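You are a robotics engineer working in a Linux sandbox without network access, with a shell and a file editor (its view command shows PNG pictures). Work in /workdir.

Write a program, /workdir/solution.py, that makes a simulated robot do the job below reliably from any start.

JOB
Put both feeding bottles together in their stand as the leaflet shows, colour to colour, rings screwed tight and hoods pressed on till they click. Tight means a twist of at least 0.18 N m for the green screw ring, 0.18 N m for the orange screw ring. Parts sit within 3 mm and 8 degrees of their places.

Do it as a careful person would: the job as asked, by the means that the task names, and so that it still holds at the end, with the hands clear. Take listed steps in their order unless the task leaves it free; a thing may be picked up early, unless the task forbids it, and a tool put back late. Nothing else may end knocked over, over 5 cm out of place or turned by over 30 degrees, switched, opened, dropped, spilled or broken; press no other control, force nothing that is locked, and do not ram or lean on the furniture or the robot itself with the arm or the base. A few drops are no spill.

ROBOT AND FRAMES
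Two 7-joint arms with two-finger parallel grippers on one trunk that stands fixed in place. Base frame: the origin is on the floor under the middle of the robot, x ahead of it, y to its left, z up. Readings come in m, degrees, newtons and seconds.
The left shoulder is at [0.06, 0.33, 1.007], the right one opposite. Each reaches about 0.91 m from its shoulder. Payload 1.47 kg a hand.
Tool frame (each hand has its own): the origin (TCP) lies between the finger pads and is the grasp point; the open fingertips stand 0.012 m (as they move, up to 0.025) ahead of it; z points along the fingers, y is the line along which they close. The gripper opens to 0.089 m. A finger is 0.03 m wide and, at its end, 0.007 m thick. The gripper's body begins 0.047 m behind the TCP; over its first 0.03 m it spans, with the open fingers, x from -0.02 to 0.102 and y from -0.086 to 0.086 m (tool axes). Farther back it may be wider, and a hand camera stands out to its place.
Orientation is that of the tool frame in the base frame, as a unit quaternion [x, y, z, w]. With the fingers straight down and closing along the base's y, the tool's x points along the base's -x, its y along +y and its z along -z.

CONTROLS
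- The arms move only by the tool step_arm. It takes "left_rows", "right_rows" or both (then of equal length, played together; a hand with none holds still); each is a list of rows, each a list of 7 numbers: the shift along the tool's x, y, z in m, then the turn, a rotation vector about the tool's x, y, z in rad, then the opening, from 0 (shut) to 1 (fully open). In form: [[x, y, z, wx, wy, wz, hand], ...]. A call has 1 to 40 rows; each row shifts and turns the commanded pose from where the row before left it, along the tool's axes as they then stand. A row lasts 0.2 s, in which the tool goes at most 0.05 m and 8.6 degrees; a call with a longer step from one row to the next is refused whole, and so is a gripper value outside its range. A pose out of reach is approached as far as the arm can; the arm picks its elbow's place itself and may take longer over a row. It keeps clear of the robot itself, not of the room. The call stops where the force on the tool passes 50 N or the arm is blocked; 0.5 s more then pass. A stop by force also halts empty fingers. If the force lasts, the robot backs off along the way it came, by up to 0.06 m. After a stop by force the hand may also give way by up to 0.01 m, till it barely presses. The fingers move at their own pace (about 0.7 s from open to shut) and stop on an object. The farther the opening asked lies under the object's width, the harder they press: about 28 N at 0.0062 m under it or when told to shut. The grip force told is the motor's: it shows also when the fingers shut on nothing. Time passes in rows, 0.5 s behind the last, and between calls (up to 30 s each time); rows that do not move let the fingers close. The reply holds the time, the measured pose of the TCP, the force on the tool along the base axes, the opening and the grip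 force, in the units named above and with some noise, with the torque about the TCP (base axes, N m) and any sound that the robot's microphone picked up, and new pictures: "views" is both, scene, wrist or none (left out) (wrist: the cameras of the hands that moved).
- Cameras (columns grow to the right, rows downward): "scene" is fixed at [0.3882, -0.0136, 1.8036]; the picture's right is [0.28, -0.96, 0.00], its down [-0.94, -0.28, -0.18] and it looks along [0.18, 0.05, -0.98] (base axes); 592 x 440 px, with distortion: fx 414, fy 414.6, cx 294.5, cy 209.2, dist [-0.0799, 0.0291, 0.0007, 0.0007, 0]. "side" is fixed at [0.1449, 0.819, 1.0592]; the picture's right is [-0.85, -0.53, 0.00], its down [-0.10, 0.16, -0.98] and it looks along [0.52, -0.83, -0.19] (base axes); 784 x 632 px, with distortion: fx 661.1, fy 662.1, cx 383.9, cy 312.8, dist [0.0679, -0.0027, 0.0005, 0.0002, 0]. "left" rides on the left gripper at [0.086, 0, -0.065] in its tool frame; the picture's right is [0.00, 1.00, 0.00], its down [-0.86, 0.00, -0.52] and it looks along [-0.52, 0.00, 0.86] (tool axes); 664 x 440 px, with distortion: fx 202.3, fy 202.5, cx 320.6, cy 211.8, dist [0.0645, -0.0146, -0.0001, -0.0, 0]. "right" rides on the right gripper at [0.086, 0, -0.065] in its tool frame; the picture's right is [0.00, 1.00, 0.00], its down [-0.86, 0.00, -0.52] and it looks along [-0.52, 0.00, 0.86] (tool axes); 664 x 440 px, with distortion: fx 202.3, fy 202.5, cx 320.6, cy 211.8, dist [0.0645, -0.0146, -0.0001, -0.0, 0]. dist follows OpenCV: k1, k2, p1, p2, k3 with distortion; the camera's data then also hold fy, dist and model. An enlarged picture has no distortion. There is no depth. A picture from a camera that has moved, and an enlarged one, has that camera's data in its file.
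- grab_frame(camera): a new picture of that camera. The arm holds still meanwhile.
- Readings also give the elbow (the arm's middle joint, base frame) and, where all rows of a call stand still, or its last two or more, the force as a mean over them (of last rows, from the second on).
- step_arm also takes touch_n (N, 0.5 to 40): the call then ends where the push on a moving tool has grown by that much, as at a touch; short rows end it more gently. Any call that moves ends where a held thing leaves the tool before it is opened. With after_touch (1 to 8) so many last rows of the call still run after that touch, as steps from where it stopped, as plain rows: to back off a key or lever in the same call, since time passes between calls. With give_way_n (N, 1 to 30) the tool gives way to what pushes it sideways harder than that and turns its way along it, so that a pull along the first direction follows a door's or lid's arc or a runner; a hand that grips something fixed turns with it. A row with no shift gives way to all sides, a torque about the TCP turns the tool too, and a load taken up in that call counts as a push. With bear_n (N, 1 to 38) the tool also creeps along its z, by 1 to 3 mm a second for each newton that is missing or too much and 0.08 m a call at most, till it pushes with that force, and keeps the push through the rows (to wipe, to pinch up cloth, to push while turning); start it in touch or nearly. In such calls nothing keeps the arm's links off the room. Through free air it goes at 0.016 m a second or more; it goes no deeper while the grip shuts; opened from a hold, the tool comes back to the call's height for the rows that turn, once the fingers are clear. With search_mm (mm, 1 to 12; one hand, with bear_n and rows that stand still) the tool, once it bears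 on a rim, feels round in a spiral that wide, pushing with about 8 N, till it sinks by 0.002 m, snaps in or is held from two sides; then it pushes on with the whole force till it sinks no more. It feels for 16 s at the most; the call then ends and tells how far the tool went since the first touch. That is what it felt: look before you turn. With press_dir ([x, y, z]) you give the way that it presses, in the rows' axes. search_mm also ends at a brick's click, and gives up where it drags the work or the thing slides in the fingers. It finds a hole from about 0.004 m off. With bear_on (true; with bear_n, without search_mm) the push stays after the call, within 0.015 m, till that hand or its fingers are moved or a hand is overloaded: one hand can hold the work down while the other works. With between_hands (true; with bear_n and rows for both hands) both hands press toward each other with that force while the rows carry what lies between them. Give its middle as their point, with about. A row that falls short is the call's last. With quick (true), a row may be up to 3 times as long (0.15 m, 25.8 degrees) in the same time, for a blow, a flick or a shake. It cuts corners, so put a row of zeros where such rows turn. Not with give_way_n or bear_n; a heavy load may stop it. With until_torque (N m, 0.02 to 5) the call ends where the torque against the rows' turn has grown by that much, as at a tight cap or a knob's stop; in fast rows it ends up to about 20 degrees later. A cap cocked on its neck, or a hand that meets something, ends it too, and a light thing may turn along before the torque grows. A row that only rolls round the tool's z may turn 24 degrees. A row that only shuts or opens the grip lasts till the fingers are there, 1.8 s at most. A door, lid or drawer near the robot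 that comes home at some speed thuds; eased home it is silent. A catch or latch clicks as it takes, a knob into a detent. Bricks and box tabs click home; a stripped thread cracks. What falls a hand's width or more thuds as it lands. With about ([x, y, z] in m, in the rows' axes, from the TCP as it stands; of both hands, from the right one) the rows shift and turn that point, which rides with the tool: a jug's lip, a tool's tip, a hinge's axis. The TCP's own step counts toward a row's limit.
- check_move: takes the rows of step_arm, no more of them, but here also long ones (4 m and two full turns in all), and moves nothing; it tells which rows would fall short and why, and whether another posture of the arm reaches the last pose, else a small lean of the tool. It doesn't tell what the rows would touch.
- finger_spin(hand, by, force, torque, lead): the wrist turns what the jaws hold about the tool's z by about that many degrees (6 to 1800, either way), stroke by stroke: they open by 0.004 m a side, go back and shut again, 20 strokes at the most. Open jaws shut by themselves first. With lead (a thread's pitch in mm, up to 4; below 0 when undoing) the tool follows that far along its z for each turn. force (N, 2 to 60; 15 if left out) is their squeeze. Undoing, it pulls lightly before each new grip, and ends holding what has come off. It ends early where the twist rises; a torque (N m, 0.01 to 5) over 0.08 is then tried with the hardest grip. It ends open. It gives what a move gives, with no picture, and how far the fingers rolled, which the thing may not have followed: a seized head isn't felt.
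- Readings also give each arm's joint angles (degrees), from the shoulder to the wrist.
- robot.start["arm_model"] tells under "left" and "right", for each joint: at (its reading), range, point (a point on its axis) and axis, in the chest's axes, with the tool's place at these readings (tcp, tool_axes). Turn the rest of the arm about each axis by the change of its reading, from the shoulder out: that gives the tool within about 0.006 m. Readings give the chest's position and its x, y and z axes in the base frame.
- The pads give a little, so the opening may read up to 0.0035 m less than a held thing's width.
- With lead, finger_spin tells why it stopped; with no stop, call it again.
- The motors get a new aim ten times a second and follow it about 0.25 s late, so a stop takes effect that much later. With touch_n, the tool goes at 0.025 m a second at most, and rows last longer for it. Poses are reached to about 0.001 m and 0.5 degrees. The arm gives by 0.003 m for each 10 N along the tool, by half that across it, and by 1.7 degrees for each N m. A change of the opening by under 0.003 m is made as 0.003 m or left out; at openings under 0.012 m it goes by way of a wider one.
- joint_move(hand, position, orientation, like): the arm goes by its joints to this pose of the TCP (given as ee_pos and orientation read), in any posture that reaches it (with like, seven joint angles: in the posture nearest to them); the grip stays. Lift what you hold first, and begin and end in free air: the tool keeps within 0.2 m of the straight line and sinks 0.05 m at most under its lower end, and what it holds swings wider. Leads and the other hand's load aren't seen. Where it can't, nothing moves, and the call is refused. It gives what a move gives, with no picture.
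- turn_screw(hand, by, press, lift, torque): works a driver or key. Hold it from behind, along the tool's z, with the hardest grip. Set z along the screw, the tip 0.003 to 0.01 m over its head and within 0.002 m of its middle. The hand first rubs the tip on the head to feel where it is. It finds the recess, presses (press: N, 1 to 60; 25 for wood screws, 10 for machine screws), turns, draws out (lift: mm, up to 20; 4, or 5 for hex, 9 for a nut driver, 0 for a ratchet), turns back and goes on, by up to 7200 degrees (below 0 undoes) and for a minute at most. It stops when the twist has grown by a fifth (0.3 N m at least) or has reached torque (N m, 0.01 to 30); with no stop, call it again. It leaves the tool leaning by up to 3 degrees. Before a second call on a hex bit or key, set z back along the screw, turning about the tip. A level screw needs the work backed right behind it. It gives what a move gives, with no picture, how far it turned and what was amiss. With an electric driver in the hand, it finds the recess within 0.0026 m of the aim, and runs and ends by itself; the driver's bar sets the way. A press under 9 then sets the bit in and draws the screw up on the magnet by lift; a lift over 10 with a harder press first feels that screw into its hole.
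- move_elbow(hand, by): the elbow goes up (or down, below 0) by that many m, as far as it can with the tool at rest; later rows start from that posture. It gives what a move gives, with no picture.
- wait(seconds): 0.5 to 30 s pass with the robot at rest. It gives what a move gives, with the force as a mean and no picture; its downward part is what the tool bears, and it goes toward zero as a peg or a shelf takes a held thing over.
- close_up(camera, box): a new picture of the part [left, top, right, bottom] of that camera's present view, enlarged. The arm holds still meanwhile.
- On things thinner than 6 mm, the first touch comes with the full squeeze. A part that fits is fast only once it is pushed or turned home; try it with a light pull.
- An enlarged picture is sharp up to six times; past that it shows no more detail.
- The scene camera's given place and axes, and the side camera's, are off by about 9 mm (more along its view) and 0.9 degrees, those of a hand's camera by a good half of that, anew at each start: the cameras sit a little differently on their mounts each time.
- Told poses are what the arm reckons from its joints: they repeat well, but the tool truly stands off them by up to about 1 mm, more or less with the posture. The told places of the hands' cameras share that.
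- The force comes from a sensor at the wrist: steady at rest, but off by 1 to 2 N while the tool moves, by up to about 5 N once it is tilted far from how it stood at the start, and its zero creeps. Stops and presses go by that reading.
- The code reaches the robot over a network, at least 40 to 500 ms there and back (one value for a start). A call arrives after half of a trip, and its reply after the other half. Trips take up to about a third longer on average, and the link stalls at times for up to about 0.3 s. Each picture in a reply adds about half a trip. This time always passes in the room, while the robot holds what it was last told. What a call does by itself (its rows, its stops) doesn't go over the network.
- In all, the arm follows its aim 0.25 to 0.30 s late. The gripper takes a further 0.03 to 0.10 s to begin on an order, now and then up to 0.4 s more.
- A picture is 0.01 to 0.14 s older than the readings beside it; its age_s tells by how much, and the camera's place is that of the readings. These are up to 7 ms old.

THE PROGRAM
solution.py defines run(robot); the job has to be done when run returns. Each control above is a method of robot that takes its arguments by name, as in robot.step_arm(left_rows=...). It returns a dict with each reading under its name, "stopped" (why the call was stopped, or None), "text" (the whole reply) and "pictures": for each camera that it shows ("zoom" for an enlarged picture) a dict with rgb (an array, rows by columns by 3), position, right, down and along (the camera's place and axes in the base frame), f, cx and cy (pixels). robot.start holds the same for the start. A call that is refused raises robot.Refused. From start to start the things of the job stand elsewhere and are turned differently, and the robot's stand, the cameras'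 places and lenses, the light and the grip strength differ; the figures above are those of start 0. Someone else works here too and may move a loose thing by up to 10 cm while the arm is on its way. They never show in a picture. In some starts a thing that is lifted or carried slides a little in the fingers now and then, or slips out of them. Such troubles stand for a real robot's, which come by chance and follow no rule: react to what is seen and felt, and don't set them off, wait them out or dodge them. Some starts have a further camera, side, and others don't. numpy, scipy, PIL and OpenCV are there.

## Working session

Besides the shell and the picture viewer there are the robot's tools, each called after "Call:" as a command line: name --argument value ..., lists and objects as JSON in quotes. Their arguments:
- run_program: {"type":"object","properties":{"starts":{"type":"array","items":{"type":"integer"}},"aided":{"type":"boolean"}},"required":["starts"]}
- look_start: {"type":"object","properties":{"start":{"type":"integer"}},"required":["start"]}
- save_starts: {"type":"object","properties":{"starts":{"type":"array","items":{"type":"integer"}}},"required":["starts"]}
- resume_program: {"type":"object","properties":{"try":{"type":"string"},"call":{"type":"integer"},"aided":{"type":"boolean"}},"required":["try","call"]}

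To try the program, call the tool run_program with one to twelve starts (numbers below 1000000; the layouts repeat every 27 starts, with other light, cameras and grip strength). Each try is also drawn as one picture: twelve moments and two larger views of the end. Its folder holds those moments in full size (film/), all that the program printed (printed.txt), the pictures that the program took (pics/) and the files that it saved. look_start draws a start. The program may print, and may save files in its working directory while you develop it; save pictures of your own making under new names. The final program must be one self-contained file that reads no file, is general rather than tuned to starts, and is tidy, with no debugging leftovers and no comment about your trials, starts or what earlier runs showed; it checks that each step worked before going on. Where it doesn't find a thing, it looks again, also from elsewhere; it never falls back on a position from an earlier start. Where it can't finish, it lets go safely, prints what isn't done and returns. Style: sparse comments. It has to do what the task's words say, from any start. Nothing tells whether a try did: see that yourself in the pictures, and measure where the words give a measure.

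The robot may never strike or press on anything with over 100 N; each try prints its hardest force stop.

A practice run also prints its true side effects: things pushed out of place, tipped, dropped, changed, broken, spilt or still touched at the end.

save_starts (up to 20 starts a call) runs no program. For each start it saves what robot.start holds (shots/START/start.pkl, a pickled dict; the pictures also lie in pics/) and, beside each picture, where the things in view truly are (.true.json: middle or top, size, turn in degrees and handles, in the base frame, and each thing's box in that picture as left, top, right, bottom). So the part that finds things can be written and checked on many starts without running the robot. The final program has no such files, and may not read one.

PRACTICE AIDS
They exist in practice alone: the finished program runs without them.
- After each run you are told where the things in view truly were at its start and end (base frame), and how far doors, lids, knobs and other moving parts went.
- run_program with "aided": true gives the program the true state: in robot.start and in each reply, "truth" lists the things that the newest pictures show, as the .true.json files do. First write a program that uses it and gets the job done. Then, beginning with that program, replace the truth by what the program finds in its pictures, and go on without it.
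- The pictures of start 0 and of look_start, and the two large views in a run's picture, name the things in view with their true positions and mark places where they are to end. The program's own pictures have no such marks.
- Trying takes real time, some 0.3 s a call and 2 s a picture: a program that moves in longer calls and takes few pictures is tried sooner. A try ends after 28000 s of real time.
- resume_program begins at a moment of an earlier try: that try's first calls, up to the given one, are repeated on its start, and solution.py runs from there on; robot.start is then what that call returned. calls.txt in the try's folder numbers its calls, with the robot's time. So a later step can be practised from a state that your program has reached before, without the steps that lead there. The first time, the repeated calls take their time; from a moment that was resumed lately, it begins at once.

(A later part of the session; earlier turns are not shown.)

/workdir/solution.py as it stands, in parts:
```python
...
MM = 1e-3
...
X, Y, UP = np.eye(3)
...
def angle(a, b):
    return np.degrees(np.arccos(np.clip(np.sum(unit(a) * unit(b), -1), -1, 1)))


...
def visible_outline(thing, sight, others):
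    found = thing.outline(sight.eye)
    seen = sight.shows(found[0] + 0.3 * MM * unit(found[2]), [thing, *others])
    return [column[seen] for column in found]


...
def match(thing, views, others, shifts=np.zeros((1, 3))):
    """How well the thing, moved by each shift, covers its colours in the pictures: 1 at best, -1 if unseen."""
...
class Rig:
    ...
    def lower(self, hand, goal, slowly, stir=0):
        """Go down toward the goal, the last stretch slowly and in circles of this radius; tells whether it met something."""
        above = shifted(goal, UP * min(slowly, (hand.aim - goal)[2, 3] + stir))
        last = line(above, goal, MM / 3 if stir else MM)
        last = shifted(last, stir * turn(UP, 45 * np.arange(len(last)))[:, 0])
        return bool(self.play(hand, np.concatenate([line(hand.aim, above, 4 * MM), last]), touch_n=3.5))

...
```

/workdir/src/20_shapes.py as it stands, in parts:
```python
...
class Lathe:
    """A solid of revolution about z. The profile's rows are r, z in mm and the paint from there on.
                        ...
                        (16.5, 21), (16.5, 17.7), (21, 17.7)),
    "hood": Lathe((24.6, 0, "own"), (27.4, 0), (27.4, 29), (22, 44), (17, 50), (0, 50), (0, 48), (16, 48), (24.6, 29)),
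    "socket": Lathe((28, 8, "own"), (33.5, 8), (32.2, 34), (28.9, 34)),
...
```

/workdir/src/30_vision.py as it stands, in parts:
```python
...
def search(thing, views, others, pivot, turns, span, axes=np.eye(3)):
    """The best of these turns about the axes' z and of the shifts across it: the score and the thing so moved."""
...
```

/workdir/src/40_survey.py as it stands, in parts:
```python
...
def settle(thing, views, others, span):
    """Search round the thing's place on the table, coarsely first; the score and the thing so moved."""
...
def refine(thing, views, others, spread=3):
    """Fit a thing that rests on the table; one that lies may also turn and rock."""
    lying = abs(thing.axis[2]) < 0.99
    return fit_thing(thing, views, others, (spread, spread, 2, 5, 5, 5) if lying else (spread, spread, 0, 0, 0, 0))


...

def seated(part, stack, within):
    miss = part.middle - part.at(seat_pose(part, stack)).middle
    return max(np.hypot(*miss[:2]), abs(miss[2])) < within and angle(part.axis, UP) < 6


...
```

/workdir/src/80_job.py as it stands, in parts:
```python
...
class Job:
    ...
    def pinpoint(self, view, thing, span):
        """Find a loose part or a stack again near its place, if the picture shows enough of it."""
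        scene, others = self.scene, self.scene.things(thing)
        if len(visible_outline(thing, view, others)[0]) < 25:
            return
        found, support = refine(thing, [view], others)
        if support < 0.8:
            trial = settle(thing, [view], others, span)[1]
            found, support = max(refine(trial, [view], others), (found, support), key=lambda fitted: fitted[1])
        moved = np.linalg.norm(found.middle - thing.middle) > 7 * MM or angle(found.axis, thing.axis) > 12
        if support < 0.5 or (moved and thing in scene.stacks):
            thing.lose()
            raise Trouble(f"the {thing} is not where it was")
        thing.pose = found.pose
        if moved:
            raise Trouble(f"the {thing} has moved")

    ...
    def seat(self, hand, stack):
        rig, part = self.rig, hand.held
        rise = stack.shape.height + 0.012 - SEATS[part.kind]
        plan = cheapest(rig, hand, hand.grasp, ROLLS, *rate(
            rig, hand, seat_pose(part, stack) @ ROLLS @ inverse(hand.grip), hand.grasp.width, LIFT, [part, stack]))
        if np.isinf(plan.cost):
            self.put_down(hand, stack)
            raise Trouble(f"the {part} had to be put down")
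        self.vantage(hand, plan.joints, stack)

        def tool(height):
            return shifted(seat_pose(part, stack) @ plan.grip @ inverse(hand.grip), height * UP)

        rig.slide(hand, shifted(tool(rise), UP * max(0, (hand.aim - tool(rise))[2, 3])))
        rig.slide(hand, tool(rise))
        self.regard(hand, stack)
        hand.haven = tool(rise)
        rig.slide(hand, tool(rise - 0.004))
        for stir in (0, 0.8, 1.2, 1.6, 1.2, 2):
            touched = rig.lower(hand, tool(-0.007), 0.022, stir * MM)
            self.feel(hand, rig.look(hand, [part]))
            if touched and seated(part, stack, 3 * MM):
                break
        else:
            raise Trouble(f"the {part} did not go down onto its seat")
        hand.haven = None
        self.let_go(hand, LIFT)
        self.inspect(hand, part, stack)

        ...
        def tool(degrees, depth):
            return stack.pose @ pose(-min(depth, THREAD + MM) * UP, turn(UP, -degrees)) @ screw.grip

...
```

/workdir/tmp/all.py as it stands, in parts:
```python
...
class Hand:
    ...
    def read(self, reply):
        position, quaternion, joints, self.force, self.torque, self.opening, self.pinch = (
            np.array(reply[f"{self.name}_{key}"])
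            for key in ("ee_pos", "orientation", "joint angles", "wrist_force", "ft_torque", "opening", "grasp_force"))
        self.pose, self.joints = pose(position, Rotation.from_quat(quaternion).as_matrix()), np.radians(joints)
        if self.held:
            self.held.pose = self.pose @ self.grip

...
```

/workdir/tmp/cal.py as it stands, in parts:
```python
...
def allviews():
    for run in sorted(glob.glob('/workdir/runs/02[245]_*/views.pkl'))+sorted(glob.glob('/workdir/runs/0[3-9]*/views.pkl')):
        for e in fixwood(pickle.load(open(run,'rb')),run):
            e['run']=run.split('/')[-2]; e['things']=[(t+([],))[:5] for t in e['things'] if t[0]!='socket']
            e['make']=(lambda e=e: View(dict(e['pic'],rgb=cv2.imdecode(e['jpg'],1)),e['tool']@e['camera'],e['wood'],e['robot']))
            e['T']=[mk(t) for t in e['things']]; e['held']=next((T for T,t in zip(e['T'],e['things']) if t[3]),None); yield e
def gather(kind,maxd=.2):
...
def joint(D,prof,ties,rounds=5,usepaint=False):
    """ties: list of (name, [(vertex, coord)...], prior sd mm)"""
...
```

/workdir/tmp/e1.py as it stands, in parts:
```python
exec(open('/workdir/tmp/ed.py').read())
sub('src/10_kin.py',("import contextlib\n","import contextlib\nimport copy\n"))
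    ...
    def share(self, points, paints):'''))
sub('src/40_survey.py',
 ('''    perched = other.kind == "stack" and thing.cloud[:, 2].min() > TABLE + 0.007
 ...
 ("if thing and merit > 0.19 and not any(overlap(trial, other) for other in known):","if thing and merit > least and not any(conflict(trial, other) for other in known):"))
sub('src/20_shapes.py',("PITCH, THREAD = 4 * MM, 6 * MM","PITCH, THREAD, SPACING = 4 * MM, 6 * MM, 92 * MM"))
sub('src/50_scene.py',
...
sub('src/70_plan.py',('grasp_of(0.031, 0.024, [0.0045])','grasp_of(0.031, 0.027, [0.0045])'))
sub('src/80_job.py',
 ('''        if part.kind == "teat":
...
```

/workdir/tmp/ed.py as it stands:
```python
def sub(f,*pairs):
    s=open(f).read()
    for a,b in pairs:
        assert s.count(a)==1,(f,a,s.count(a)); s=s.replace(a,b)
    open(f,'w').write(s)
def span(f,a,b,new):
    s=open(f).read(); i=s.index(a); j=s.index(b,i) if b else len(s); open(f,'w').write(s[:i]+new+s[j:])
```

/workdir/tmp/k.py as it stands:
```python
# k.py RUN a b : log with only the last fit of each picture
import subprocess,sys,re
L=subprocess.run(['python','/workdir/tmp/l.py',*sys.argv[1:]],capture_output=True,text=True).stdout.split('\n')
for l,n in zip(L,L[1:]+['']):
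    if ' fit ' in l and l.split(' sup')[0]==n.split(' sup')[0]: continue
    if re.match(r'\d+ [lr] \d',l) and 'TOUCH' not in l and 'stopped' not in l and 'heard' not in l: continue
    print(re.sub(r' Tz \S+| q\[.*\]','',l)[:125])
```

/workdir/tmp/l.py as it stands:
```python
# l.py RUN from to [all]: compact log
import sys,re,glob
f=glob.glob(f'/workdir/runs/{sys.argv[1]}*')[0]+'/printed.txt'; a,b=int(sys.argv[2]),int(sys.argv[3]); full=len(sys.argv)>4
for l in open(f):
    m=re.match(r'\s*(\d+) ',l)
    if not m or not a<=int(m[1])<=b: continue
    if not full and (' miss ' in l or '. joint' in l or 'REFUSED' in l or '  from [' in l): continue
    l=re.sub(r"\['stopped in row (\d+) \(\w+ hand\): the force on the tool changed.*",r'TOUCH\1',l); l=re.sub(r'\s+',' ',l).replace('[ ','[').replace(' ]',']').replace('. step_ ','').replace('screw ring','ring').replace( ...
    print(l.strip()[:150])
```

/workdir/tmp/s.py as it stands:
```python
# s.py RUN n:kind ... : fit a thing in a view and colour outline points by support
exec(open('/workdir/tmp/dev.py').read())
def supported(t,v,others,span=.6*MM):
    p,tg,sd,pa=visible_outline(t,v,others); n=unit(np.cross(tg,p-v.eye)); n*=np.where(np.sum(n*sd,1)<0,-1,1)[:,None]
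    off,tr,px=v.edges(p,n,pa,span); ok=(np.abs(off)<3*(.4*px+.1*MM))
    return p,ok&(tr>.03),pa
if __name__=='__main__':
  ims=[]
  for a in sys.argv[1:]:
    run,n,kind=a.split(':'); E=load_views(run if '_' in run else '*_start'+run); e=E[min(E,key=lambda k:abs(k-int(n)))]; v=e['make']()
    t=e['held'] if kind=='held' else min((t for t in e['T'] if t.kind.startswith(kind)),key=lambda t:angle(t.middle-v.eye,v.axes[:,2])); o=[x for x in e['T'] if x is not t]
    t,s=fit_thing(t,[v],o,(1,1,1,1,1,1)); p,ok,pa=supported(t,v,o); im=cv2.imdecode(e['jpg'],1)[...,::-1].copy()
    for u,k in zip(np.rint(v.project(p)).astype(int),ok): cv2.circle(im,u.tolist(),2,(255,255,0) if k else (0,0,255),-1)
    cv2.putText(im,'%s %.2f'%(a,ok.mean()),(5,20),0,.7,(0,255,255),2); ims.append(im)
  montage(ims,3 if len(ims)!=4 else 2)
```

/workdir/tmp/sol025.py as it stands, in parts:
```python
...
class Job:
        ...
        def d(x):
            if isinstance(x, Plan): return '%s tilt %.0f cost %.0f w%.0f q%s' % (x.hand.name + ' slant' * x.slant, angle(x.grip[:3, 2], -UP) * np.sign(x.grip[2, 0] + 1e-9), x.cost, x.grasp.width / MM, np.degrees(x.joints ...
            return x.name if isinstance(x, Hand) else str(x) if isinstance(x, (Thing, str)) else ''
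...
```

```bash
cd /workdir && cat tmp/t25.py | head -20; python tmp/s.py 106:673:held 106:680:held 112:819:held 106:667:hood 112:833:hood 97:827:held
```

```text
exec(open('/workdir/tmp/cal.py').read())
D=gather('teat',.25); print('teat',len(D),np.mean([d[3] for d in D]))
prof=[(14,0,"own"),(20,0),(20,2),(15.5,2),(15.5,16.5),(12.5,23),(5.3,29),(5.3,34),(6.3,37),(3.5,42),(0,42),(0,24),(14,15)]
ties=[('fr',[(1,0),(2,0)],.2),('fz',[(2,1),(3,1)],1),('b0',[(3,0)],1),('b1',[(4,0)],1),('z1',[(4,1)],2),('b2',[(5,0)],1),('z2',[(5,1)],2),('n0',[(6,0)],1),('z3',[(6,1)],2),('n1',[(7,0)],1),('n2',[(8,0)],1),('z5',[(8,1)],1),('tr',[(9,0)],1),('top',[(9,1),(10,1)],.3)]
joint(D,prof,ties,5); print([(d[4],round(float(d[3]),2)) for d in D if d[3]<.7])
D=gather('screw ring',.22); print('ring',len(D),np.mean([d[3] for d in D]))
prof=[(21,0,"own"),(26,0),(27.3,1.5),(27.3,13),(24,14),(24,20),(23,21),(16.3,21),(16.3,18),(21,18)]
ties=[('r0',[(1,0)],1),('R',[(2,0),(3,0)],.2),('z0',[(2,1)],1),('z1',[(3,1)],1),('r1',[(4,0),(5,0)],1),('z2',[(4,1)],1),('z3',[(5,1)],1),('rt',[(6,0)],1),('top',[(6,1),(7,1)],.3),('hole',[(7,0),(8,0)],1),('zi',[(8,1),(9,1)],1)]
joint(D,prof,ties,5); print([(d[4],round(float(d[3]),2)) for d in D if d[3]<.7])
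D=gather('hood',.22); print('hood',len(D),np.mean([d[3] for d in D]))
prof=[(24.6,0,"own"),(27.4,0),(27.4,29),(22,44),(17,50),(0,50),(0,48),(16,48),(24.6,29)]
ties=[('R0',[(1,0)],.3),('R1',[(2,0)],.3),('z1',[(2,1)],2),('r2',[(3,0)],1),('z2',[(3,1)],2),('rt',[(4,0)],1),('top',[(4,1),(5,1)],.3)]
joint(D,prof,ties,5); print([(d[4],round(float(d[3]),2)) for d in D if d[3]<.7])
D=gather('bottle',.22); print('bottle',len(D),np.mean([d[3] for d in D]))
prof=[(0,0,"own"),(25.5,0),(27,2),(27,10.5,"white"),(27,80.5,"own"),(27,91.5,"white"),(24,99),(19.5,103),(19.5,110),(20.5,110.1),(20.5,118),(17.5,118),(17.5,3),(0,3)]
ties=[('R',[(2,0),(3,0),(4,0),(5,0)],.1),('z0',[(3,1)],1),('b0',[(4,1)],1),('b1',[(5,1)],1),('r2',[(6,0)],1),('z2',[(6,1)],1),('rn',[(7,0),(8,0)],1),('zn',[(7,1)],1),('rt',[(9,0),(10,0)],1),('top',[(10,1),(11,1)],.1),('ri',[(11,0),(12,0)],1)]
joint(D,prof,ties,5); print([(d[4],round(float(d[3]),2)) for d in D if d[3]<.7])
```

View /workdir/tmp/a.png

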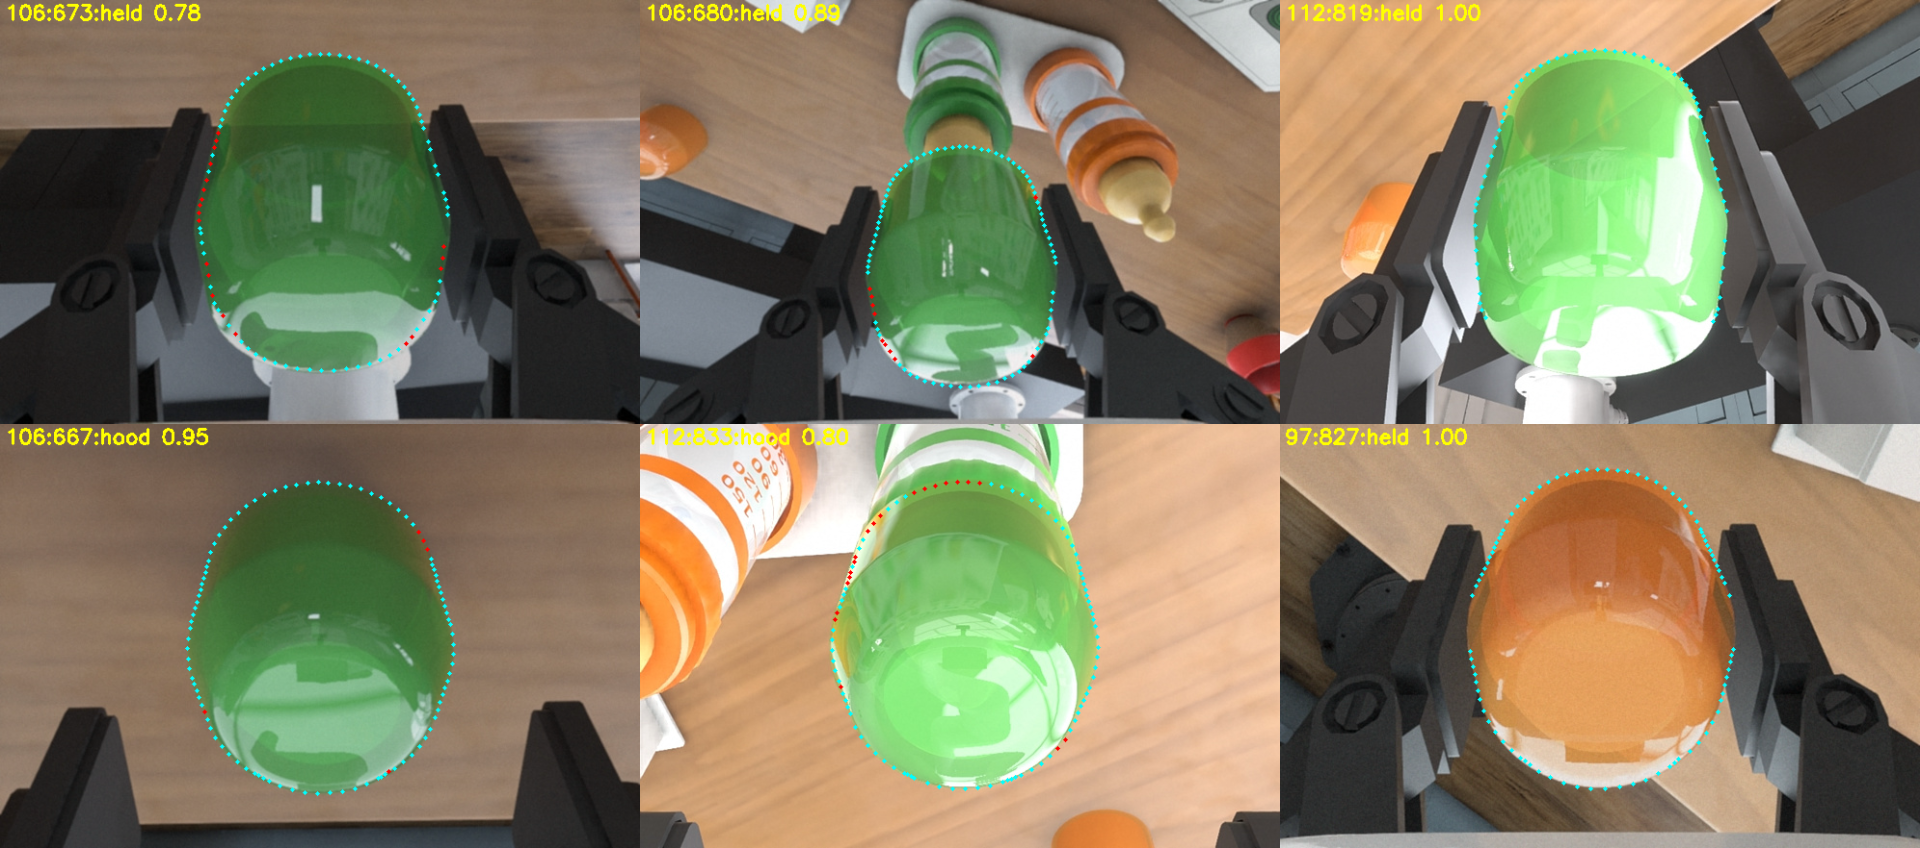

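```bash
cd /workdir && cat > tmp/t42.py <<'EOF'
exec(open('/workdir/tmp/cal.py').read().replace("02[245]_","025_"))
D=gather('hood',.2); print('hood',len(D),np.mean([d[3] for d in D]))
prof=[(24.6,0,"own"),(27.4,0),(27.4,29),(22,44),(17,50),(0,50),(0,48),(16,48),(24.6,29)]
ties=[('R0',[(1,0)],.3),('R1',[(2,0)],.3),('z1',[(2,1)],2),('r2',[(3,0)],1),('z2',[(3,1)],2),('rt',[(4,0)],1),('top',[(4,1),(5,1)],.3)]
joint(D,prof,ties,5); print([(d[4],round(float(d[3]),2)) for d in D if d[3]<.75])
EOF
python tmp/t42.py & python tmp/k.py 025_start107 60 330 | grep -E "stack sup|TROUBLE|> add|> seat" | cut -c1-100 | head -50; wait
```

```text
71 > seat right green stack
75 fit green stack sup 0.94 n 118 mv [-0.4 -0.6 0.] 0.0 err [0.5 -0.3 0.] tilt 0.0/0
78 fit green stack sup 0.92 n 105 mv [-0.2 -0.3 0.] 0.0 err [0.3 -0.6 0.] tilt 0.0/0
85 > add bottle orange stack
98 > seat right orange stack
101 fit orange stack sup 0.89 n 120 mv [0. -0.3 0.] 0.0 err [-0.3 -0.6 0.] tilt 0.0/0
104 fit orange stack sup 0.97 n 104 mv [0.1 -0.2 0.] 0.0 err [-0.3 -0.7 0.] tilt 0.0/0
111 > add vent tube green stack
126 > seat left green stack
131 fit green stack sup 0.98 n 47 mv [-0.2 0.1 0.] 0.0 err [-0.9 -0.5 0.] tilt 0.0/0
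134 fit green stack sup 0.90 n 52 mv [0. 0.1 0.] 0.0 err [-0.9 -0.4 0.] tilt 0.0/0
141 > add vent tube orange stack
156 > seat right orange stack
162 fit orange stack sup 0.85 n 98 mv [1.7 2.5 0.] 0.0 err [1.4 1.8 0.] tilt 0.0/0
165 fit orange stack sup 0.71 n 55 mv [0.1 1.1 0.] 0.0 err [-0.9 -5.8 0.] tilt 0.0/0
165 !! TROUBLE the orange stack is not where it was
198 > add vent tube orange stack
198 > seat right orange stack
204 fit orange stack sup 0.93 n 88 mv [0. 0.2 -0.] 0.0 err [-0.3 0.9 0.] tilt 0.0/0
207 fit orange stack sup 0.62 n 50 mv [-0.7 1.9 0.] 0.0 err [2.5 -15.1 0.] tilt 0.0/0
220 !! TROUBLE the vent did not go down onto its seat
222 > add vent tube orange stack
242 > seat right orange stack
247 fit orange stack sup 0.94 n 72 mv [1.7 -2. -0.] 0.0 err [0.5 -0. 0.] tilt 0.0/0
250 fit orange stack sup 0.92 n 86 mv [-0.1 0.1 0.] 0.0 err [0.4 0.1 0.] tilt 0.0/0
257 > add teat green stack
271 > seat left green stack
274 fit green stack sup 0.82 n 260 mv [-0.7 -0.4 0.] 0.0 err [-1.1 0.5 0.] tilt 0.0/0
278 fit green stack sup 0.88 n 208 mv [0.8 0.2 0.] 0.0 err [-0.3 0.7 0.] tilt 0.0/0
285 > add teat orange stack
299 > seat right orange stack
302 fit orange stack sup 0.90 n 257 mv [-0.6 -0.1 -0.] 0.0 err [-0.2 0. 0.] tilt 0.0/0
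306 fit orange stack sup 0.90 n 209 mv [0.2 -0.2 0.] 0.0 err [-0.1 -0.1 0.] tilt 0.0/0
309 !! TROUBLE the teat has slipped out
hood 36 0.8807066281667937
sup 0.89 R0 27.4 R1 27.4 z1 29.9 r2 21.8 z2 44.2 rt 17.8 top 48.9
sup 0.91 R0 27.4 R1 27.4 z1 30.0 r2 21.7 z2 44.4 rt 18.3 top 48.4
sup 0.92 R0 27.4 R1 27.4 z1 30.0 r2 21.6 z2 44.6 rt 18.5 top 48.2
sup 0.92 R0 27.4 R1 27.4 z1 30.0 r2 21.6 z2 44.6 rt 18.4 top 48.3
sup 0.92 R0 27.5 R1 27.5 z1 30.0 r2 21.6 z2 44.7 rt 18.4 top 48.4
sd [0.05 0.04 0.15 0.09 0.18 0.17 0.14]
[('97:790', 0.64), ('97:794', 0.71), ('97:841', 0.73)]
```

```bash
cd /workdir && cat > tmp/e2.py <<'EOF'
exec(open('/workdir/tmp/ed.py').read())
sub('src/20_shapes.py',('''Lathe((24.6, 0, "own"), (27.4, 0), (27.4, 29), (22, 44), (17, 50), (0, 50), (0, 48), (16, 48), (24.6, 29)),''',
 '''Lathe((24.6, 0, "own"), (27.5, 0), (27.5, 30), (21.6, 44.7), (18.4, 48.4), (14, 50), (0, 50), (0, 48),
                  (15, 48), (24.6, 29)),'''))
sub('src/40_survey.py',("and angle(part.axis, UP) < 6","and angle(part.axis, UP) < 2 * within / MM"))
span('src/80_job.py','        if len(visible_outline(thing, view, others)[0]) < 25:','        moved = np.linalg','''        seen = len(visible_outline(thing, view, others)[0])
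        found, support = refine(thing, [view], others)
        if seen < 25 or (seen < 70 and support < 0.8 and match(thing, [view], others)[0] > 0.3):
            return
        if support < 0.8:
            farther, better = refine(settle(thing, [view], others, span)[1], [view], others)
            if better > support + 0.1:
                found, support = farther, better
''')
sub('src/80_job.py',('''        for stir in (0, 0.8, 1.2, 1.6, 1.2, 2):
            touched = rig.lower(hand, tool(-0.007), 0.022, stir * MM)
''','''        # A vent tube finds the last of its way down the bottle's neck by itself.
        within = 9 * MM if part.kind == "vent tube" else 3 * MM
        for stir in (0, 0.8, 1.2, 1.6, 1.2, 2):
            touched = rig.lower(hand, tool(-within - 4 * MM), within + 0.019, stir * MM)
'''),("seated(part, stack, 3 * MM):","seated(part, stack, within):"))
EOF
python tmp/e2.py && ./build.sh dev && python -c "import ast;ast.parse(open('solution.py').read())" && (python tmp/t28.py 025_start111 025_start97 | cut -c1-250)
```

```text
1861 solution.py
11 12 miss [] bad [] low [] false []
97 12 miss [] bad [] low ['tan teat 0.34', 'orange screw ring 0.34'] false []
```

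Call:
run_program --starts '[110,113,114,115,116,118,119,120]' --aided true

```text
start 110: the program ran to its end; ended at 862 s after 543 calls; force stops 0; side effects: none; picture: runs/026_start110/film.png
truly, at the start (base frame, m): bottle stand middle [0.603, -0.068, 0.757], turned -90.0 degrees; green feeding bottle middle [0.496, -0.007, 0.799], turned 25.0 degrees; vent tube middle [0.561, 0.206, 0.754], turned 89.0 degrees; teat middle [0.705, -0.024, 0.761], turned -110.0 degrees; orange feeding bottle middle [0.42, -0.291, 0.799], turned 35.0 degrees; vent tube middle [0.673, 0.217, 0.755], turned -157.0 degrees; teat middle [0.567, 0.104, 0.761], turned 77.0 degrees; green screw ring middle [0.488, 0.131, 0.75], turned 12.0 degrees; green hood middle [0.596, -0.387, 0.765], turned 103.0 degrees; orange screw ring middle [0.611, -0.302, 0.75], turned -37.0 degrees; orange hood middle [0.404, 0.035, 0.765], turned 130.0 degrees; drip rack middle [0.671, 0.139, 0.774], turned -67.0 degrees; cone sieve middle [0.465, -0.52, 0.774], turned -90.0 degrees; press bowl middle [0.629, -0.5, 0.773], turned -12.0 degrees
truly, at the end (base frame, m): bottle stand middle [0.604, -0.067, 0.757], turned -90.0 degrees; green feeding bottle middle [0.604, -0.021, 0.809], turned 26.0 degrees; vent tube middle [0.605, -0.113, 0.845], turned 91.0 degrees; teat middle [0.606, -0.113, 0.892], turned -134.0 degrees; orange feeding bottle middle [0.605, -0.113, 0.809], turned 64.0 degrees; vent tube middle [0.605, -0.021, 0.845], turned -43.0 degrees; teat middle [0.605, -0.021, 0.892], turned 74.0 degrees; green screw ring middle [0.604, -0.021, 0.866], turned -178.0 degrees; green hood middle [0.604, -0.021, 0.895], turned 163.0 degrees; orange screw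 ring middle [0.605, -0.113, 0.866], turned 149.0 degrees; orange hood middle [0.605, -0.113, 0.895], turned 100.0 degrees; cone sieve middle [0.465, -0.52, 0.774], turned -90.0 degrees; pulp cup middle [0.465, -0.63, 0.769], turned -90.0 degrees; press bowl middle [0.629, -0.5, 0.773], turned -12.0 degrees
                                                                                                                                                                                                                                                                                                                                                                                                                                                                                                                                                                                                                                                                                                                                                                                                                                                                                                                                                                                                                                                                                                                                                                                                                                                                                                                                                                                                                                                                                                                                                                                                                                                                                                                                                                                                                                                                                                                                                                                                                                                                                                                                                                           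                                                                                                                                                                                                                                                                                                                                                                                    
END calls 543 real 1371 cpu 93 None

start 113: the program ran to its end; ended at 981 s after 581 calls; force stops 0; side effects: none; picture: runs/026_start113/film.png
truly, at the start (base frame, m): bottle stand middle [0.66, 0.045, 0.757], turned -90.0 degrees; green feeding bottle middle [0.713, -0.128, 0.799], turned 62.0 degrees; vent tube middle [0.742, 0.388, 0.754], turned 95.0 degrees; teat middle [0.455, 0.145, 0.761], turned 53.0 degrees; orange feeding bottle middle [0.619, -0.249, 0.799], turned 92.0 degrees; vent tube middle [0.712, 0.187, 0.754], turned 176.0 degrees; teat middle [0.595, 0.313, 0.761], turned 96.0 degrees; green screw ring middle [0.556, 0.131, 0.75], turned 161.0 degrees; green hood middle [0.537, 0.018, 0.765], turned 24.0 degrees; orange screw ring middle [0.6, -0.145, 0.75], turned -79.0 degrees; orange hood middle [0.466, 0.269, 0.765], turned -138.0 degrees; cone sieve middle [0.515, -0.42, 0.774], turned -90.0 degrees; drip rack middle [0.713, 0.307, 0.774], turned -99.0 degrees
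truly, at the end (base frame, m): bottle stand middle [0.661, 0.044, 0.757], turned -90.0 degrees; green feeding bottle middle [0.661, 0.089, 0.809], turned 82.0 degrees; vent tube middle [0.662, 0.089, 0.845], turned -24.0 degrees; teat middle [0.661, 0.089, 0.892], turned 69.0 degrees; orange feeding bottle middle [0.661, -0.003, 0.809], turned 106.0 degrees; vent tube middle [0.662, -0.003, 0.845], turned 89.0 degrees; teat middle [0.662, -0.004, 0.892], turned 64.0 degrees; green screw ring middle [0.661, 0.089, 0.866], turned -27.0 degrees; green hood middle [0.661, 0.089, 0.895], turned 53.0 degrees; orange screw ring middle [0.661, -0.003, 0.866], turned 126.0 degrees; orange hood middle [0.661, -0.003, 0.895], turned -171.0 degrees; cone sieve middle [0.515, -0.42, 0.774], turned -90.0 degrees; pulp cup middle [0.515, -0.53, 0.769], turned -90.0 degrees; berry press crank middle [0.524, -0.652, 0.762], turned -84.0 degrees; press bowl middle [0.679, -0.4, 0.773], turned -12.0 degrees
                                                                                                                                                                                                                                                                                                                                                                                                                                                                                                                                                                                                                                                                                                                                                                                                                                                                                                                                                                                                                                                                                                                                                                                                                                                                                                                                                                                                                                                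                                                                                                                                                                                                                                                                                                                                                                                                                                                                                                                                                                                                                                                                                                                                                                                                                                                                                                                                                                                                                                                                                                              
END calls 581 real 1510 cpu 102 None

start 114: the program ran to its end; ended at 965 s after 547 calls; force stops 0; side effects: none; picture: runs/026_start114/film.png
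truly, at the start (base frame, m): bottle stand middle [0.597, 0.143, 0.757], turned 100.0 degrees; green feeding bottle middle [0.551, -0.196, 0.799], turned -129.0 degrees; vent tube middle [0.763, 0.435, 0.754], turned -63.0 degrees; teat middle [0.582, 0.375, 0.761], turned 132.0 degrees; orange feeding bottle middle [0.655, -0.117, 0.799], turned 75.0 degrees; vent tube middle [0.557, 0.336, 0.754], turned -9.0 degrees; teat middle [0.434, 0.053, 0.761], turned -117.0 degrees; green screw ring middle [0.516, -0.025, 0.75], turned 77.0 degrees; green hood middle [0.761, -0.203, 0.765], turned -40.0 degrees; orange screw ring middle [0.433, -0.227, 0.75], turned 21.0 degrees; orange hood middle [0.46, 0.346, 0.765], turned 133.0 degrees; cone sieve middle [0.465, -0.37, 0.774], turned -90.0 degrees; press bowl middle [0.629, -0.35, 0.773], turned -12.0 degrees; pulp cup middle [0.465, -0.48, 0.769], turned -90.0 degrees; drip rack middle [0.671, 0.354, 0.774], turned -91.0 degrees
truly, at the end (base frame, m): bottle stand middle [0.597, 0.144, 0.757], turned 100.0 degrees; green feeding bottle middle [0.605, 0.098, 0.809], turned -112.0 degrees; vent tube middle [0.59, 0.189, 0.845], turned 24.0 degrees; teat middle [0.59, 0.189, 0.892], turned 119.0 degrees; orange feeding bottle middle [0.589, 0.189, 0.809], turned 105.0 degrees; vent tube middle [0.606, 0.098, 0.845], turned 119.0 degrees; teat middle [0.606, 0.098, 0.892], turned -117.0 degrees; green screw ring middle [0.605, 0.098, 0.866], turned -85.0 degrees; green hood middle [0.605, 0.098, 0.895], turned -9.0 degrees; orange screw ring middle [0.589, 0.189, 0.866], turned -105.0 degrees; orange hood middle [0.589, 0.189, 0.895], turned 118.0 degrees; cone sieve middle [0.465, -0.37, 0.774], turned -90.0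 degrees; pulp cup middle [0.465, -0.48, 0.769], turned -90.0 degrees; berry press crank middle [0.474, -0.602, 0.762], turned -84.0 degrees; press bowl middle [0.629, -0.35, 0.773], turned -12.0 degrees; juice cup middle [0.465, -0.72, 0.769], turned -90.0 degrees
                                                                                                                                                                                                                                                                                                                                                                                                                                                                                                                                                                                                                                                                                                                                                                                                                                                                                                                                                                                                                                                                                                                                                                                                                                                                                                                                                                                                                                                                                                                                                                                                                                                                                                                                                                                                                                                                                                                                                                                                                                                                                                                                                                                                                      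                                                                                                                                                                                                                                                                                                                                         
END calls 547 real 1476 cpu 88 None

start 115: the program ran to its end; ended at 983 s after 581 calls; force stops 0; side effects: none; picture: runs/026_start115/film.png
truly, at the start (base frame, m): bottle stand middle [0.678, -0.023, 0.757], turned -146.0 degrees; green feeding bottle middle [0.605, -0.161, 0.799], turned -20.0 degrees; vent tube middle [0.651, 0.21, 0.754], turned -51.0 degrees; teat middle [0.743, 0.181, 0.761], turned -117.0 degrees; orange feeding bottle middle [0.71, -0.258, 0.799], turned -121.0 degrees; vent tube middle [0.788, 0.325, 0.755], turned 130.0 degrees; teat middle [0.519, 0.084, 0.761], turned -116.0 degrees; green screw ring middle [0.622, 0.112, 0.75], turned -9.0 degrees; green hood middle [0.592, -0.266, 0.765], turned -145.0 degrees; orange screw ring middle [0.516, -0.016, 0.75], turned -71.0 degrees; orange hood middle [0.538, 0.203, 0.765], turned 62.0 degrees; cone sieve middle [0.565, -0.42, 0.774], turned -90.0 degrees; drip rack middle [0.74, 0.296, 0.774], turned -84.0 degrees; pulp cup middle [0.565, -0.53, 0.769], turned -90.0 degrees
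truly, at the end (base frame, m): bottle stand middle [0.678, -0.023, 0.757], turned -147.0 degrees; green feeding bottle middle [0.717, 0.002, 0.809], turned -6.0 degrees; vent tube middle [0.717, 0.002, 0.845], turned 63.0 degrees; teat middle [0.641, -0.048, 0.892], turned 165.0 degrees; orange feeding bottle middle [0.641, -0.049, 0.809], turned -92.0 degrees; vent tube middle [0.641, -0.049, 0.845], turned 91.0 degrees; teat middle [0.717, 0.002, 0.892], turned -117.0 degrees; green screw ring middle [0.717, 0.002, 0.866], turned 159.0 degrees; green hood middle [0.717, 0.002, 0.895], turned -115.0 degrees; orange screw ring middle [0.641, -0.049, 0.866], turned 113.0 degrees; orange hood middle [0.641, -0.049, 0.895], turned 45.0 degrees; cone sieve middle [0.565, -0.42, 0.774], turned -90.0 degrees; pulp cup middle [0.565, -0.53, 0.769], turned -90.0 degrees; berry press crank middle [0.574, -0.652, 0.762], turned -84.0 degrees
                                                                                                                                                                                                                                                                                                                                                                                                                                                                                                                                                                                                                                                                                                                                                                                                                                                                                                                                                                                                                                                                                                                                                                                                                                                                                                                                                                                                                                                                                                          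                                                                                                                                                                                                                                                                                                                                                                                                                                                                                                                                                                                                                                                                                                                                                                                                                                                                                                                                                                                                                                                     
END calls 581 real 1553 cpu 84 None

start 116: the program ran to its end; ended at 809 s after 540 calls; force stops 0; side effects: none; picture: runs/026_start116/film.png
truly, at the start (base frame, m): bottle stand middle [0.69, 0.019, 0.757], turned 96.0 degrees; green feeding bottle middle [0.58, -0.13, 0.799], turned -167.0 degrees; vent tube middle [0.5, 0.363, 0.754], turned 156.0 degrees; teat middle [0.55, 0.268, 0.761], turned 96.0 degrees; orange feeding bottle middle [0.697, -0.163, 0.799], turned -127.0 degrees; vent tube middle [0.537, 0.18, 0.754], turned -120.0 degrees; teat middle [0.508, -0.047, 0.761], turned 98.0 degrees; green screw ring middle [0.893, 0.285, 0.75], turned 73.0 degrees; green hood middle [0.557, -0.255, 0.765], turned -59.0 degrees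; orange screw ring middle [0.495, -0.148, 0.75], turned -60.0 degrees; orange hood middle [0.607, 0.192, 0.765], turned 98.0 degrees; cone sieve middle [0.515, -0.42, 0.774], turned -90.0 degrees; press bowl middle [0.679, -0.4, 0.773], turned -12.0 degrees; drip rack middle [0.7, 0.28, 0.774], turned -90.0 degrees; pulp cup middle [0.515, -0.53, 0.769], turned -90.0 degrees; leaflet middle [0.885, 0.016, 0.873], turned -88.0 degrees
truly, at the end (base frame, m): bottle stand middle [0.69, 0.019, 0.757], turned 96.0 degrees; green feeding bottle middle [0.695, -0.027, 0.809], turned -152.0 degrees; vent tube middle [0.686, 0.064, 0.845], turned -35.0 degrees; teat middle [0.686, 0.064, 0.892], turned 66.0 degrees; orange feeding bottle middle [0.686, 0.064, 0.809], turned -96.0 degrees; vent tube middle [0.695, -0.028, 0.845], turned 25.0 degrees; teat middle [0.695, -0.027, 0.892], turned 114.0 degrees; green screw ring middle [0.695, -0.027, 0.866], turned -68.0 degrees; green hood middle [0.695, -0.027, 0.895], turned -44.0 degrees; orange screw ring middle [0.686, 0.064, 0.866], turned 142.0 degrees; orange hood middle [0.686, 0.064, 0.895], turned 83.0 degrees; cone sieve middle [0.515, -0.42, 0.774], turned -90.0 degrees; pulp cup middle [0.515, -0.53, 0.769], turned -90.0 degrees; berry press crank middle [0.524, -0.652, 0.762], turned -84.0 degrees; press bowl middle [0.679, -0.4, 0.773], turned -12.0 degrees
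                                                                                                                                                                                                                                                                                                                                                                                                                                                                                                                                                                                                                                                                                                                                                                                                                                                                                                                                                                                                                                                                                                                                                                                                                                                                                                                                                                                                                                                                                                                                                                                                                                                                                                                                                                                                                                                                                                                                                                                                                                                                                                                                                                                                                                                                                                                                                                                                                                                                                                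                                                               
END calls 540 real 1305 cpu 82 None

start 118: the program ran to its end; ended at 1087 s after 672 calls; force stops 0; side effects: none; picture: runs/026_start118/film.png
truly, at the start (base frame, m): bottle stand middle [0.684, -0.047, 0.757], turned -92.0 degrees; green feeding bottle middle [0.498, -0.11, 0.799], turned 23.0 degrees; vent tube middle [0.456, 0.12, 0.754], turned 173.0 degrees; teat middle [0.468, 0.017, 0.761], turned -155.0 degrees; orange feeding bottle middle [0.679, -0.198, 0.799], turned -176.0 degrees; vent tube middle [0.768, 0.14, 0.759], turned -99.0 degrees; teat middle [0.456, -0.261, 0.761], turned -43.0 degrees; green screw ring middle [0.58, 0.009, 0.75], turned 65.0 degrees; green hood middle [0.663, -0.31, 0.765], turned 104.0 degrees; orange screw ring middle [0.552, -0.337, 0.75], turned 143.0 degrees; orange hood middle [0.601, 0.127, 0.765], turned 63.0 degrees; drip rack middle [0.702, 0.174, 0.774], turned -90.0 degrees; cone sieve middle [0.515, -0.52, 0.774], turned -90.0 degrees
truly, at the end (base frame, m): bottle stand middle [0.685, -0.048, 0.757], turned -91.0 degrees; green feeding bottle middle [0.687, -0.002, 0.809], turned 38.0 degrees; vent tube middle [0.687, -0.001, 0.845], turned 133.0 degrees; teat middle [0.684, -0.094, 0.892], turned 177.0 degrees; orange feeding bottle middle [0.684, -0.093, 0.809], turned -160.0 degrees; vent tube middle [0.684, -0.094, 0.845], turned 111.0 degrees; teat middle [0.687, -0.001, 0.892], turned -14.0 degrees; green screw ring middle [0.687, -0.002, 0.866], turned -108.0 degrees; green hood middle [0.687, -0.002, 0.895], turned 135.0 degrees; orange screw ring middle [0.684, -0.093, 0.866], turned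 -16.0 degrees; orange hood middle [0.684, -0.093, 0.895], turned 38.0 degrees; cone sieve middle [0.515, -0.52, 0.774], turned -90.0 degrees; pulp cup middle [0.515, -0.63, 0.769], turned -90.0 degrees; press bowl middle [0.679, -0.5, 0.773], turned -12.0 degrees
                                                                                                                                                                                                                                                                                                                                                                                                                                                                                                                                                                                                                                                                                                                                                                                                                                                                                                                                                                                                                                                                                                                                                                                                                                                                                                                                                                                                                                                                                                                                                                                                                                                                                                                                                                                                                                                                                                                                                                                                                                                                                                                                                                                                                       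                                                                                                                        
END calls 672 real 1654 cpu 202 ['149:the blue vent tube is not where it was', '188:no hand can take the blue vent tube', '188:no hand can take the blue vent tube', '188:no hand can take the blue vent tube', '235:the blue vent tube has moved']

start 119: the program ran to its end; ended at 900 s after 582 calls; force stops 0; side effects: none; picture: runs/026_start119/film.png
truly, at the start (base frame, m): bottle stand middle [0.677, 0.074, 0.757], turned -105.0 degrees; green feeding bottle middle [0.545, 0.124, 0.799], turned -48.0 degrees; vent tube middle [0.563, 0.009, 0.754], turned -35.0 degrees; teat middle [0.541, -0.188, 0.761], turned -166.0 degrees; orange feeding bottle middle [0.68, -0.114, 0.799], turned 4.0 degrees; vent tube middle [0.749, 0.37, 0.753], turned -20.0 degrees; teat middle [0.458, -0.008, 0.761], turned -11.0 degrees; green screw ring middle [0.545, 0.305, 0.75], turned 4.0 degrees; green hood middle [0.676, -0.234, 0.765], turned -63.0 degrees; orange screw ring middle [0.514, -0.107, 0.75], turned -29.0 degrees; orange hood middle [0.451, 0.114, 0.765], turned 112.0 degrees; cone sieve middle [0.515, -0.42, 0.774], turned -90.0 degrees; press bowl middle [0.679, -0.4, 0.773], turned -12.0 degrees; drip rack middle [0.664, 0.283, 0.774], turned -101.0 degrees; pulp cup middle [0.515, -0.53, 0.769], turned -90.0 degrees
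truly, at the end (base frame, m): bottle stand middle [0.677, 0.074, 0.757], turned -105.0 degrees; green feeding bottle middle [0.689, 0.118, 0.809], turned -33.0 degrees; vent tube middle [0.69, 0.117, 0.845], turned 59.0 degrees; teat middle [0.665, 0.03, 0.892], turned -150.0 degrees; orange feeding bottle middle [0.665, 0.03, 0.809], turned 19.0 degrees; vent tube middle [0.665, 0.03, 0.845], turned 177.0 degrees; teat middle [0.69, 0.118, 0.892], turned 15.0 degrees; green screw ring middle [0.689, 0.118, 0.866], turned 177.0 degrees; green hood middle [0.689, 0.118, 0.895], turned -48.0 degrees; orange screw ring middle [0.665, 0.03, 0.866], turned 174.0 degrees; orange hood middle [0.665, 0.03, 0.895], turned 111.0 degrees; cone sieve middle [0.515, -0.42, 0.774], turned -90.0 degrees; pulp cup middle [0.515, -0.53, 0.769], turned -90.0 degrees; berry press crank middle [0.524, -0.652, 0.762], turned -84.0 degrees; press bowl middle [0.679, -0.4, 0.773], turned -12.0 degrees
                                                                                                                                                                                                                                                                                                                                                                                                                                                                                                                                                                                                                                                                                                                                                                                                                                                                                                                                                                                                                                                                                                                                                                                                                                                                                                                                                                                                                                                         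                                                                                                                                                                                                                                                                                                                                                                                                                                                                                                                                                                                                                                                                                                                                                                                                                                                                                                                                                                                                                                                                                                      
END calls 582 real 1403 cpu 88 None

start 120: the program ran to its end; ended at 1008 s after 588 calls; force stops 0; side effects: none; picture: runs/026_start120/film.png
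truly, at the start (base frame, m): bottle stand middle [0.559, -0.008, 0.757], turned 179.0 degrees; green feeding bottle middle [0.57, -0.196, 0.799], turned 34.0 degrees; vent tube middle [0.559, 0.294, 0.754], turned -105.0 degrees; teat middle [0.425, -0.089, 0.761], turned 107.0 degrees; orange feeding bottle middle [0.701, -0.31, 0.799], turned 96.0 degrees; vent tube middle [0.45, 0.245, 0.754], turned -133.0 degrees; teat middle [0.595, -0.106, 0.761], turned -175.0 degrees; green screw ring middle [0.459, 0.149, 0.75], turned 155.0 degrees; green hood middle [0.506, -0.326, 0.765], turned -37.0 degrees; orange screw ring middle [0.412, 0.015, 0.75], turned 73.0 degrees; orange hood middle [0.592, 0.094, 0.765], turned -42.0 degrees; drip rack middle [0.65, 0.23, 0.774], turned -90.0 degrees; cone sieve middle [0.465, -0.47, 0.774], turned -90.0 degrees; press bowl middle [0.629, -0.45, 0.773], turned -12.0 degrees
truly, at the end (base frame, m): bottle stand middle [0.559, -0.008, 0.757], turned 179.0 degrees; green feeding bottle middle [0.606, -0.008, 0.809], turned 51.0 degrees; vent tube middle [0.605, -0.008, 0.845], turned 142.0 degrees; teat middle [0.605, -0.008, 0.892], turned 124.0 degrees; orange feeding bottle middle [0.514, -0.007, 0.809], turned 127.0 degrees; vent tube middle [0.514, -0.007, 0.845], turned 178.0 degrees; teat middle [0.514, -0.007, 0.892], turned -174.0 degrees; green screw ring middle [0.605, -0.008, 0.866], turned -31.0 degrees; green hood middle [0.605, -0.008, 0.895], turned -7.0 degrees; orange screw ring middle [0.514, -0.007, 0.866], turned -114.0 degrees; orange hood middle [0.514, -0.007, 0.895], turned -27.0 degrees; cone sieve middle [0.465, -0.47, 0.774], turned -90.0 degrees; pulp cup middle [0.465, -0.58, 0.769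], turned -90.0 degrees; press bowl middle [0.629, -0.45, 0.773], turned -12.0 degrees; berry press crank middle [0.474, -0.702, 0.762], turned -84.0 degrees
                                                                                                                                                                                                                                                                                                                                                                                                                                                                                                                                                                                                                                                                                                                                                                                                                                                                                                                                                                                                                                                                                                                                                                                                                                                                                                                                                                                                                                                                                                                                                                                                                                                                                                                                                                                                                                                                                                                                                                                                                                                                                                                                                                                                                                                                                                                                  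                                                                                                                                                                                    
END calls 588 real 1492 cpu 110 ['161:the orange stack is not where it was']
```

```bash
cd /workdir; cp -r src src_026; grep -ho "heard[^']*" runs/026_*/printed.txt | sort | uniq -c; for s in 110 113 114 115 116 118 119 120; do python - $s <<'EOF'
import sys,re
L=open(f'/workdir/runs/026_start{sys.argv[1]}/printed.txt').read().split('\n'); o=[]
for i,l in enumerate(L):
    if '> gauge' in l: o.append([float(m.group(1)) for m in (re.search(r'Tz (\S+)',x) for x in L[i-14:i]) if m][-9:])
print(sys.argv[1],o)
EOF
done; python tmp/k.py 026_start120 135 165 | cut -c1-120;  python tmp/k.py 026_start118 135 240 | grep -v "err \[.*\] tilt 0.0/0" | cut -c1-120
```

```text
     16 heard: snap
110 [[0.15, 0.2, 0.22, 0.26, 0.3, -0.02, -0.03, -0.03, -0.02], [0.01, 0.21, 0.25, 0.29, 0.33, 0.03, 0.03, 0.03, 0.02]]
113 [[0.03, 0.21, 0.22, 0.27, 0.32, 0.0, 0.01, 0.01, 0.01], [0.04, 0.05, 0.21, 0.25, 0.3, 0.02, 0.02, 0.02, 0.01]]
114 [[0.22, 0.26, 0.31, 0.28, 0.34, 0.01, 0.01, 0.01, 0.01], [0.03, 0.18, 0.21, 0.26, 0.3, 0.02, 0.02, 0.02, 0.02]]
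115 [[0.33, 0.03, 0.03, 0.03, 0.33, 0.0, -0.01, 0.03, 0.01], [0.21, 0.24, 0.26, 0.31, 0.33, 0.02, 0.02, 0.02, 0.02]]
116 [[0.0, 0.04, 0.26, 0.28, -0.02, -0.02, -0.02, -0.02], [0.15, 0.18, 0.21, 0.21, 0.31, -0.03, -0.03, -0.03, -0.03]]
118 [[-0.01, 0.18, 0.21, 0.26, 0.28, -0.02, -0.01, -0.01, 0.0], [0.02, 0.2, 0.25, 0.23, 0.3, -0.01, -0.02, -0.01, -0.01]]
119 [[0.01, 0.16, 0.21, 0.25, 0.29, -0.01, 0.0, -0.01, 0.0], [0.02, 0.05, 0.22, 0.23, 0.28, 0.0, -0.01, -0.01, -0.02]]
120 [[0.04, 0.21, 0.22, 0.24, 0.3, 0.0, 0.0, -0.01, -0.01], [0.04, 0.19, 0.22, 0.26, 0.3, 0.01, 0.01, 0.0, 0.01]]
136 fit vent sup 0.92 n 158 mv [0.1 0.2 -0.1] 0.0 err [1.1 1.3 0.7] tilt 0.1/0
136 fit green stack sup 0.94 n 199 mv [-0. -0. 0.] 0.0 err [0.6 1.4 0.] tilt 0.0/0
138 l 40 [603.1 -12. 902.3] F [0.1 -0.3 0.1] op 20.3 26.0 TOUCH33
139 fit vent sup 0.95 n 86 mv [0.3 0.6 -0.2] 0.1 err [0.6 1.4 0.2] tilt 0.2/0
142 > inspect left vent green stack
143 fit vent sup 0.93 n 122 mv [0.5 0.2 1.1] 0.2 err [1.1 1.8 1.3] tilt 0.2/0
143 rating 0.43 score 0.98
143 > add vent tube orange stack
143 > pick right tilt 90 cost 23 w21 vent
149 fit vent sup 0.93 n 182 mv [-1.7 -1. 0.4] 0.9 err [-1.4 0.1 0.7] tilt 74.1/74
151 fit vent sup 0.91 n 150 mv [0.3 0.2 -0.6] 0.1 err [-1.1 0.3 0.1] tilt 73.9/74
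157 fit vent sup 0.51 n 82 mv [-0. -0.3 0.3] 0.1 err [-5.9 1.2 9.1] tilt 79.6/74
157 > seat right orange stack
161 fit vent sup 0.84 n 79 mv [-0.3 0.4 0.6] 0.5 err [0.6 -0.1 0.1] tilt 0.4/1
161 fit orange stack sup 0.10 n 88 mv [0.1 0. 0.] 0.0 err [-5.7 -0.8 0.] tilt 0.0/0
161 !! TROUBLE the orange stack is not where it was
161 > recover
162 > survey

136 r 40 [676.7 -7.2 892.2] F [-0.4 -0.1 -0.3] op 20.5 26.1 TOUCH33
137 fit vent sup 1.00 n 67 mv [0.4 0.2 -0.5] 0.7 err [1.5 -0.3 -0.6] tilt 0.4/0
140 > inspect right vent green stack
141 fit vent sup 0.98 n 128 mv [0.7 0.4 0.5] 0.3 err [1.3 0.4 0.7] tilt 0.3/0
141 rating 0.48 score 0.99
141 > add vent tube orange stack
141 > relocate vent orange stack left tilt 90 cost 21 w41
141 > pick left tilt 90 cost 21 w41 vent
149 fit vent sup 0.47 n 168 mv [-0.4 1.5 1.1] 1.7 err [-46.3 7.7 -5.1] tilt 79.0/88
149 !! TROUBLE the vent is not where it was
149 > recover
150 > survey
188 white rack [705. 174. 774.]
188 vent [730. 151. 753.] err [-38.1 10.8 -6.] tilt 79.7/88
188 > add vent tube orange stack
188 > make_room vent orange stack
188 !! TROUBLE no hand can take the vent
188 > recover
188 > add vent tube orange stack
188 > make_room vent orange stack
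188 !! TROUBLE no hand can take the vent
188 > recover
188 > add vent tube orange stack
188 > make_room vent orange stack
188 !! TROUBLE no hand can take the vent
188 > recover
188 > survey
228 white rack [705. 173. 774.]
228 vent [727. 146. 753.] err [-41.5 6.2 -5.8] tilt 76.9/88
228 > add vent tube orange stack
228 > pick left tilt 90 cost 28 w21 vent
235 fit vent sup 0.84 n 165 mv [0.7 -0.1 2.8] 12.0 err [-1. -0.3 -3.] tilt 88.9/88
235 !! TROUBLE the vent has moved
235 > recover
236 > add vent tube orange stack
236 > relocate vent orange stack left tilt -75 cost 25 w8
236 > pick left tilt -75 cost 25 w8 vent
240 fit vent sup 0.88 n 140 mv [1.2 -0.5 3.] 1.7 err [0.2 -0.8 0.] tilt 90.4/88
```

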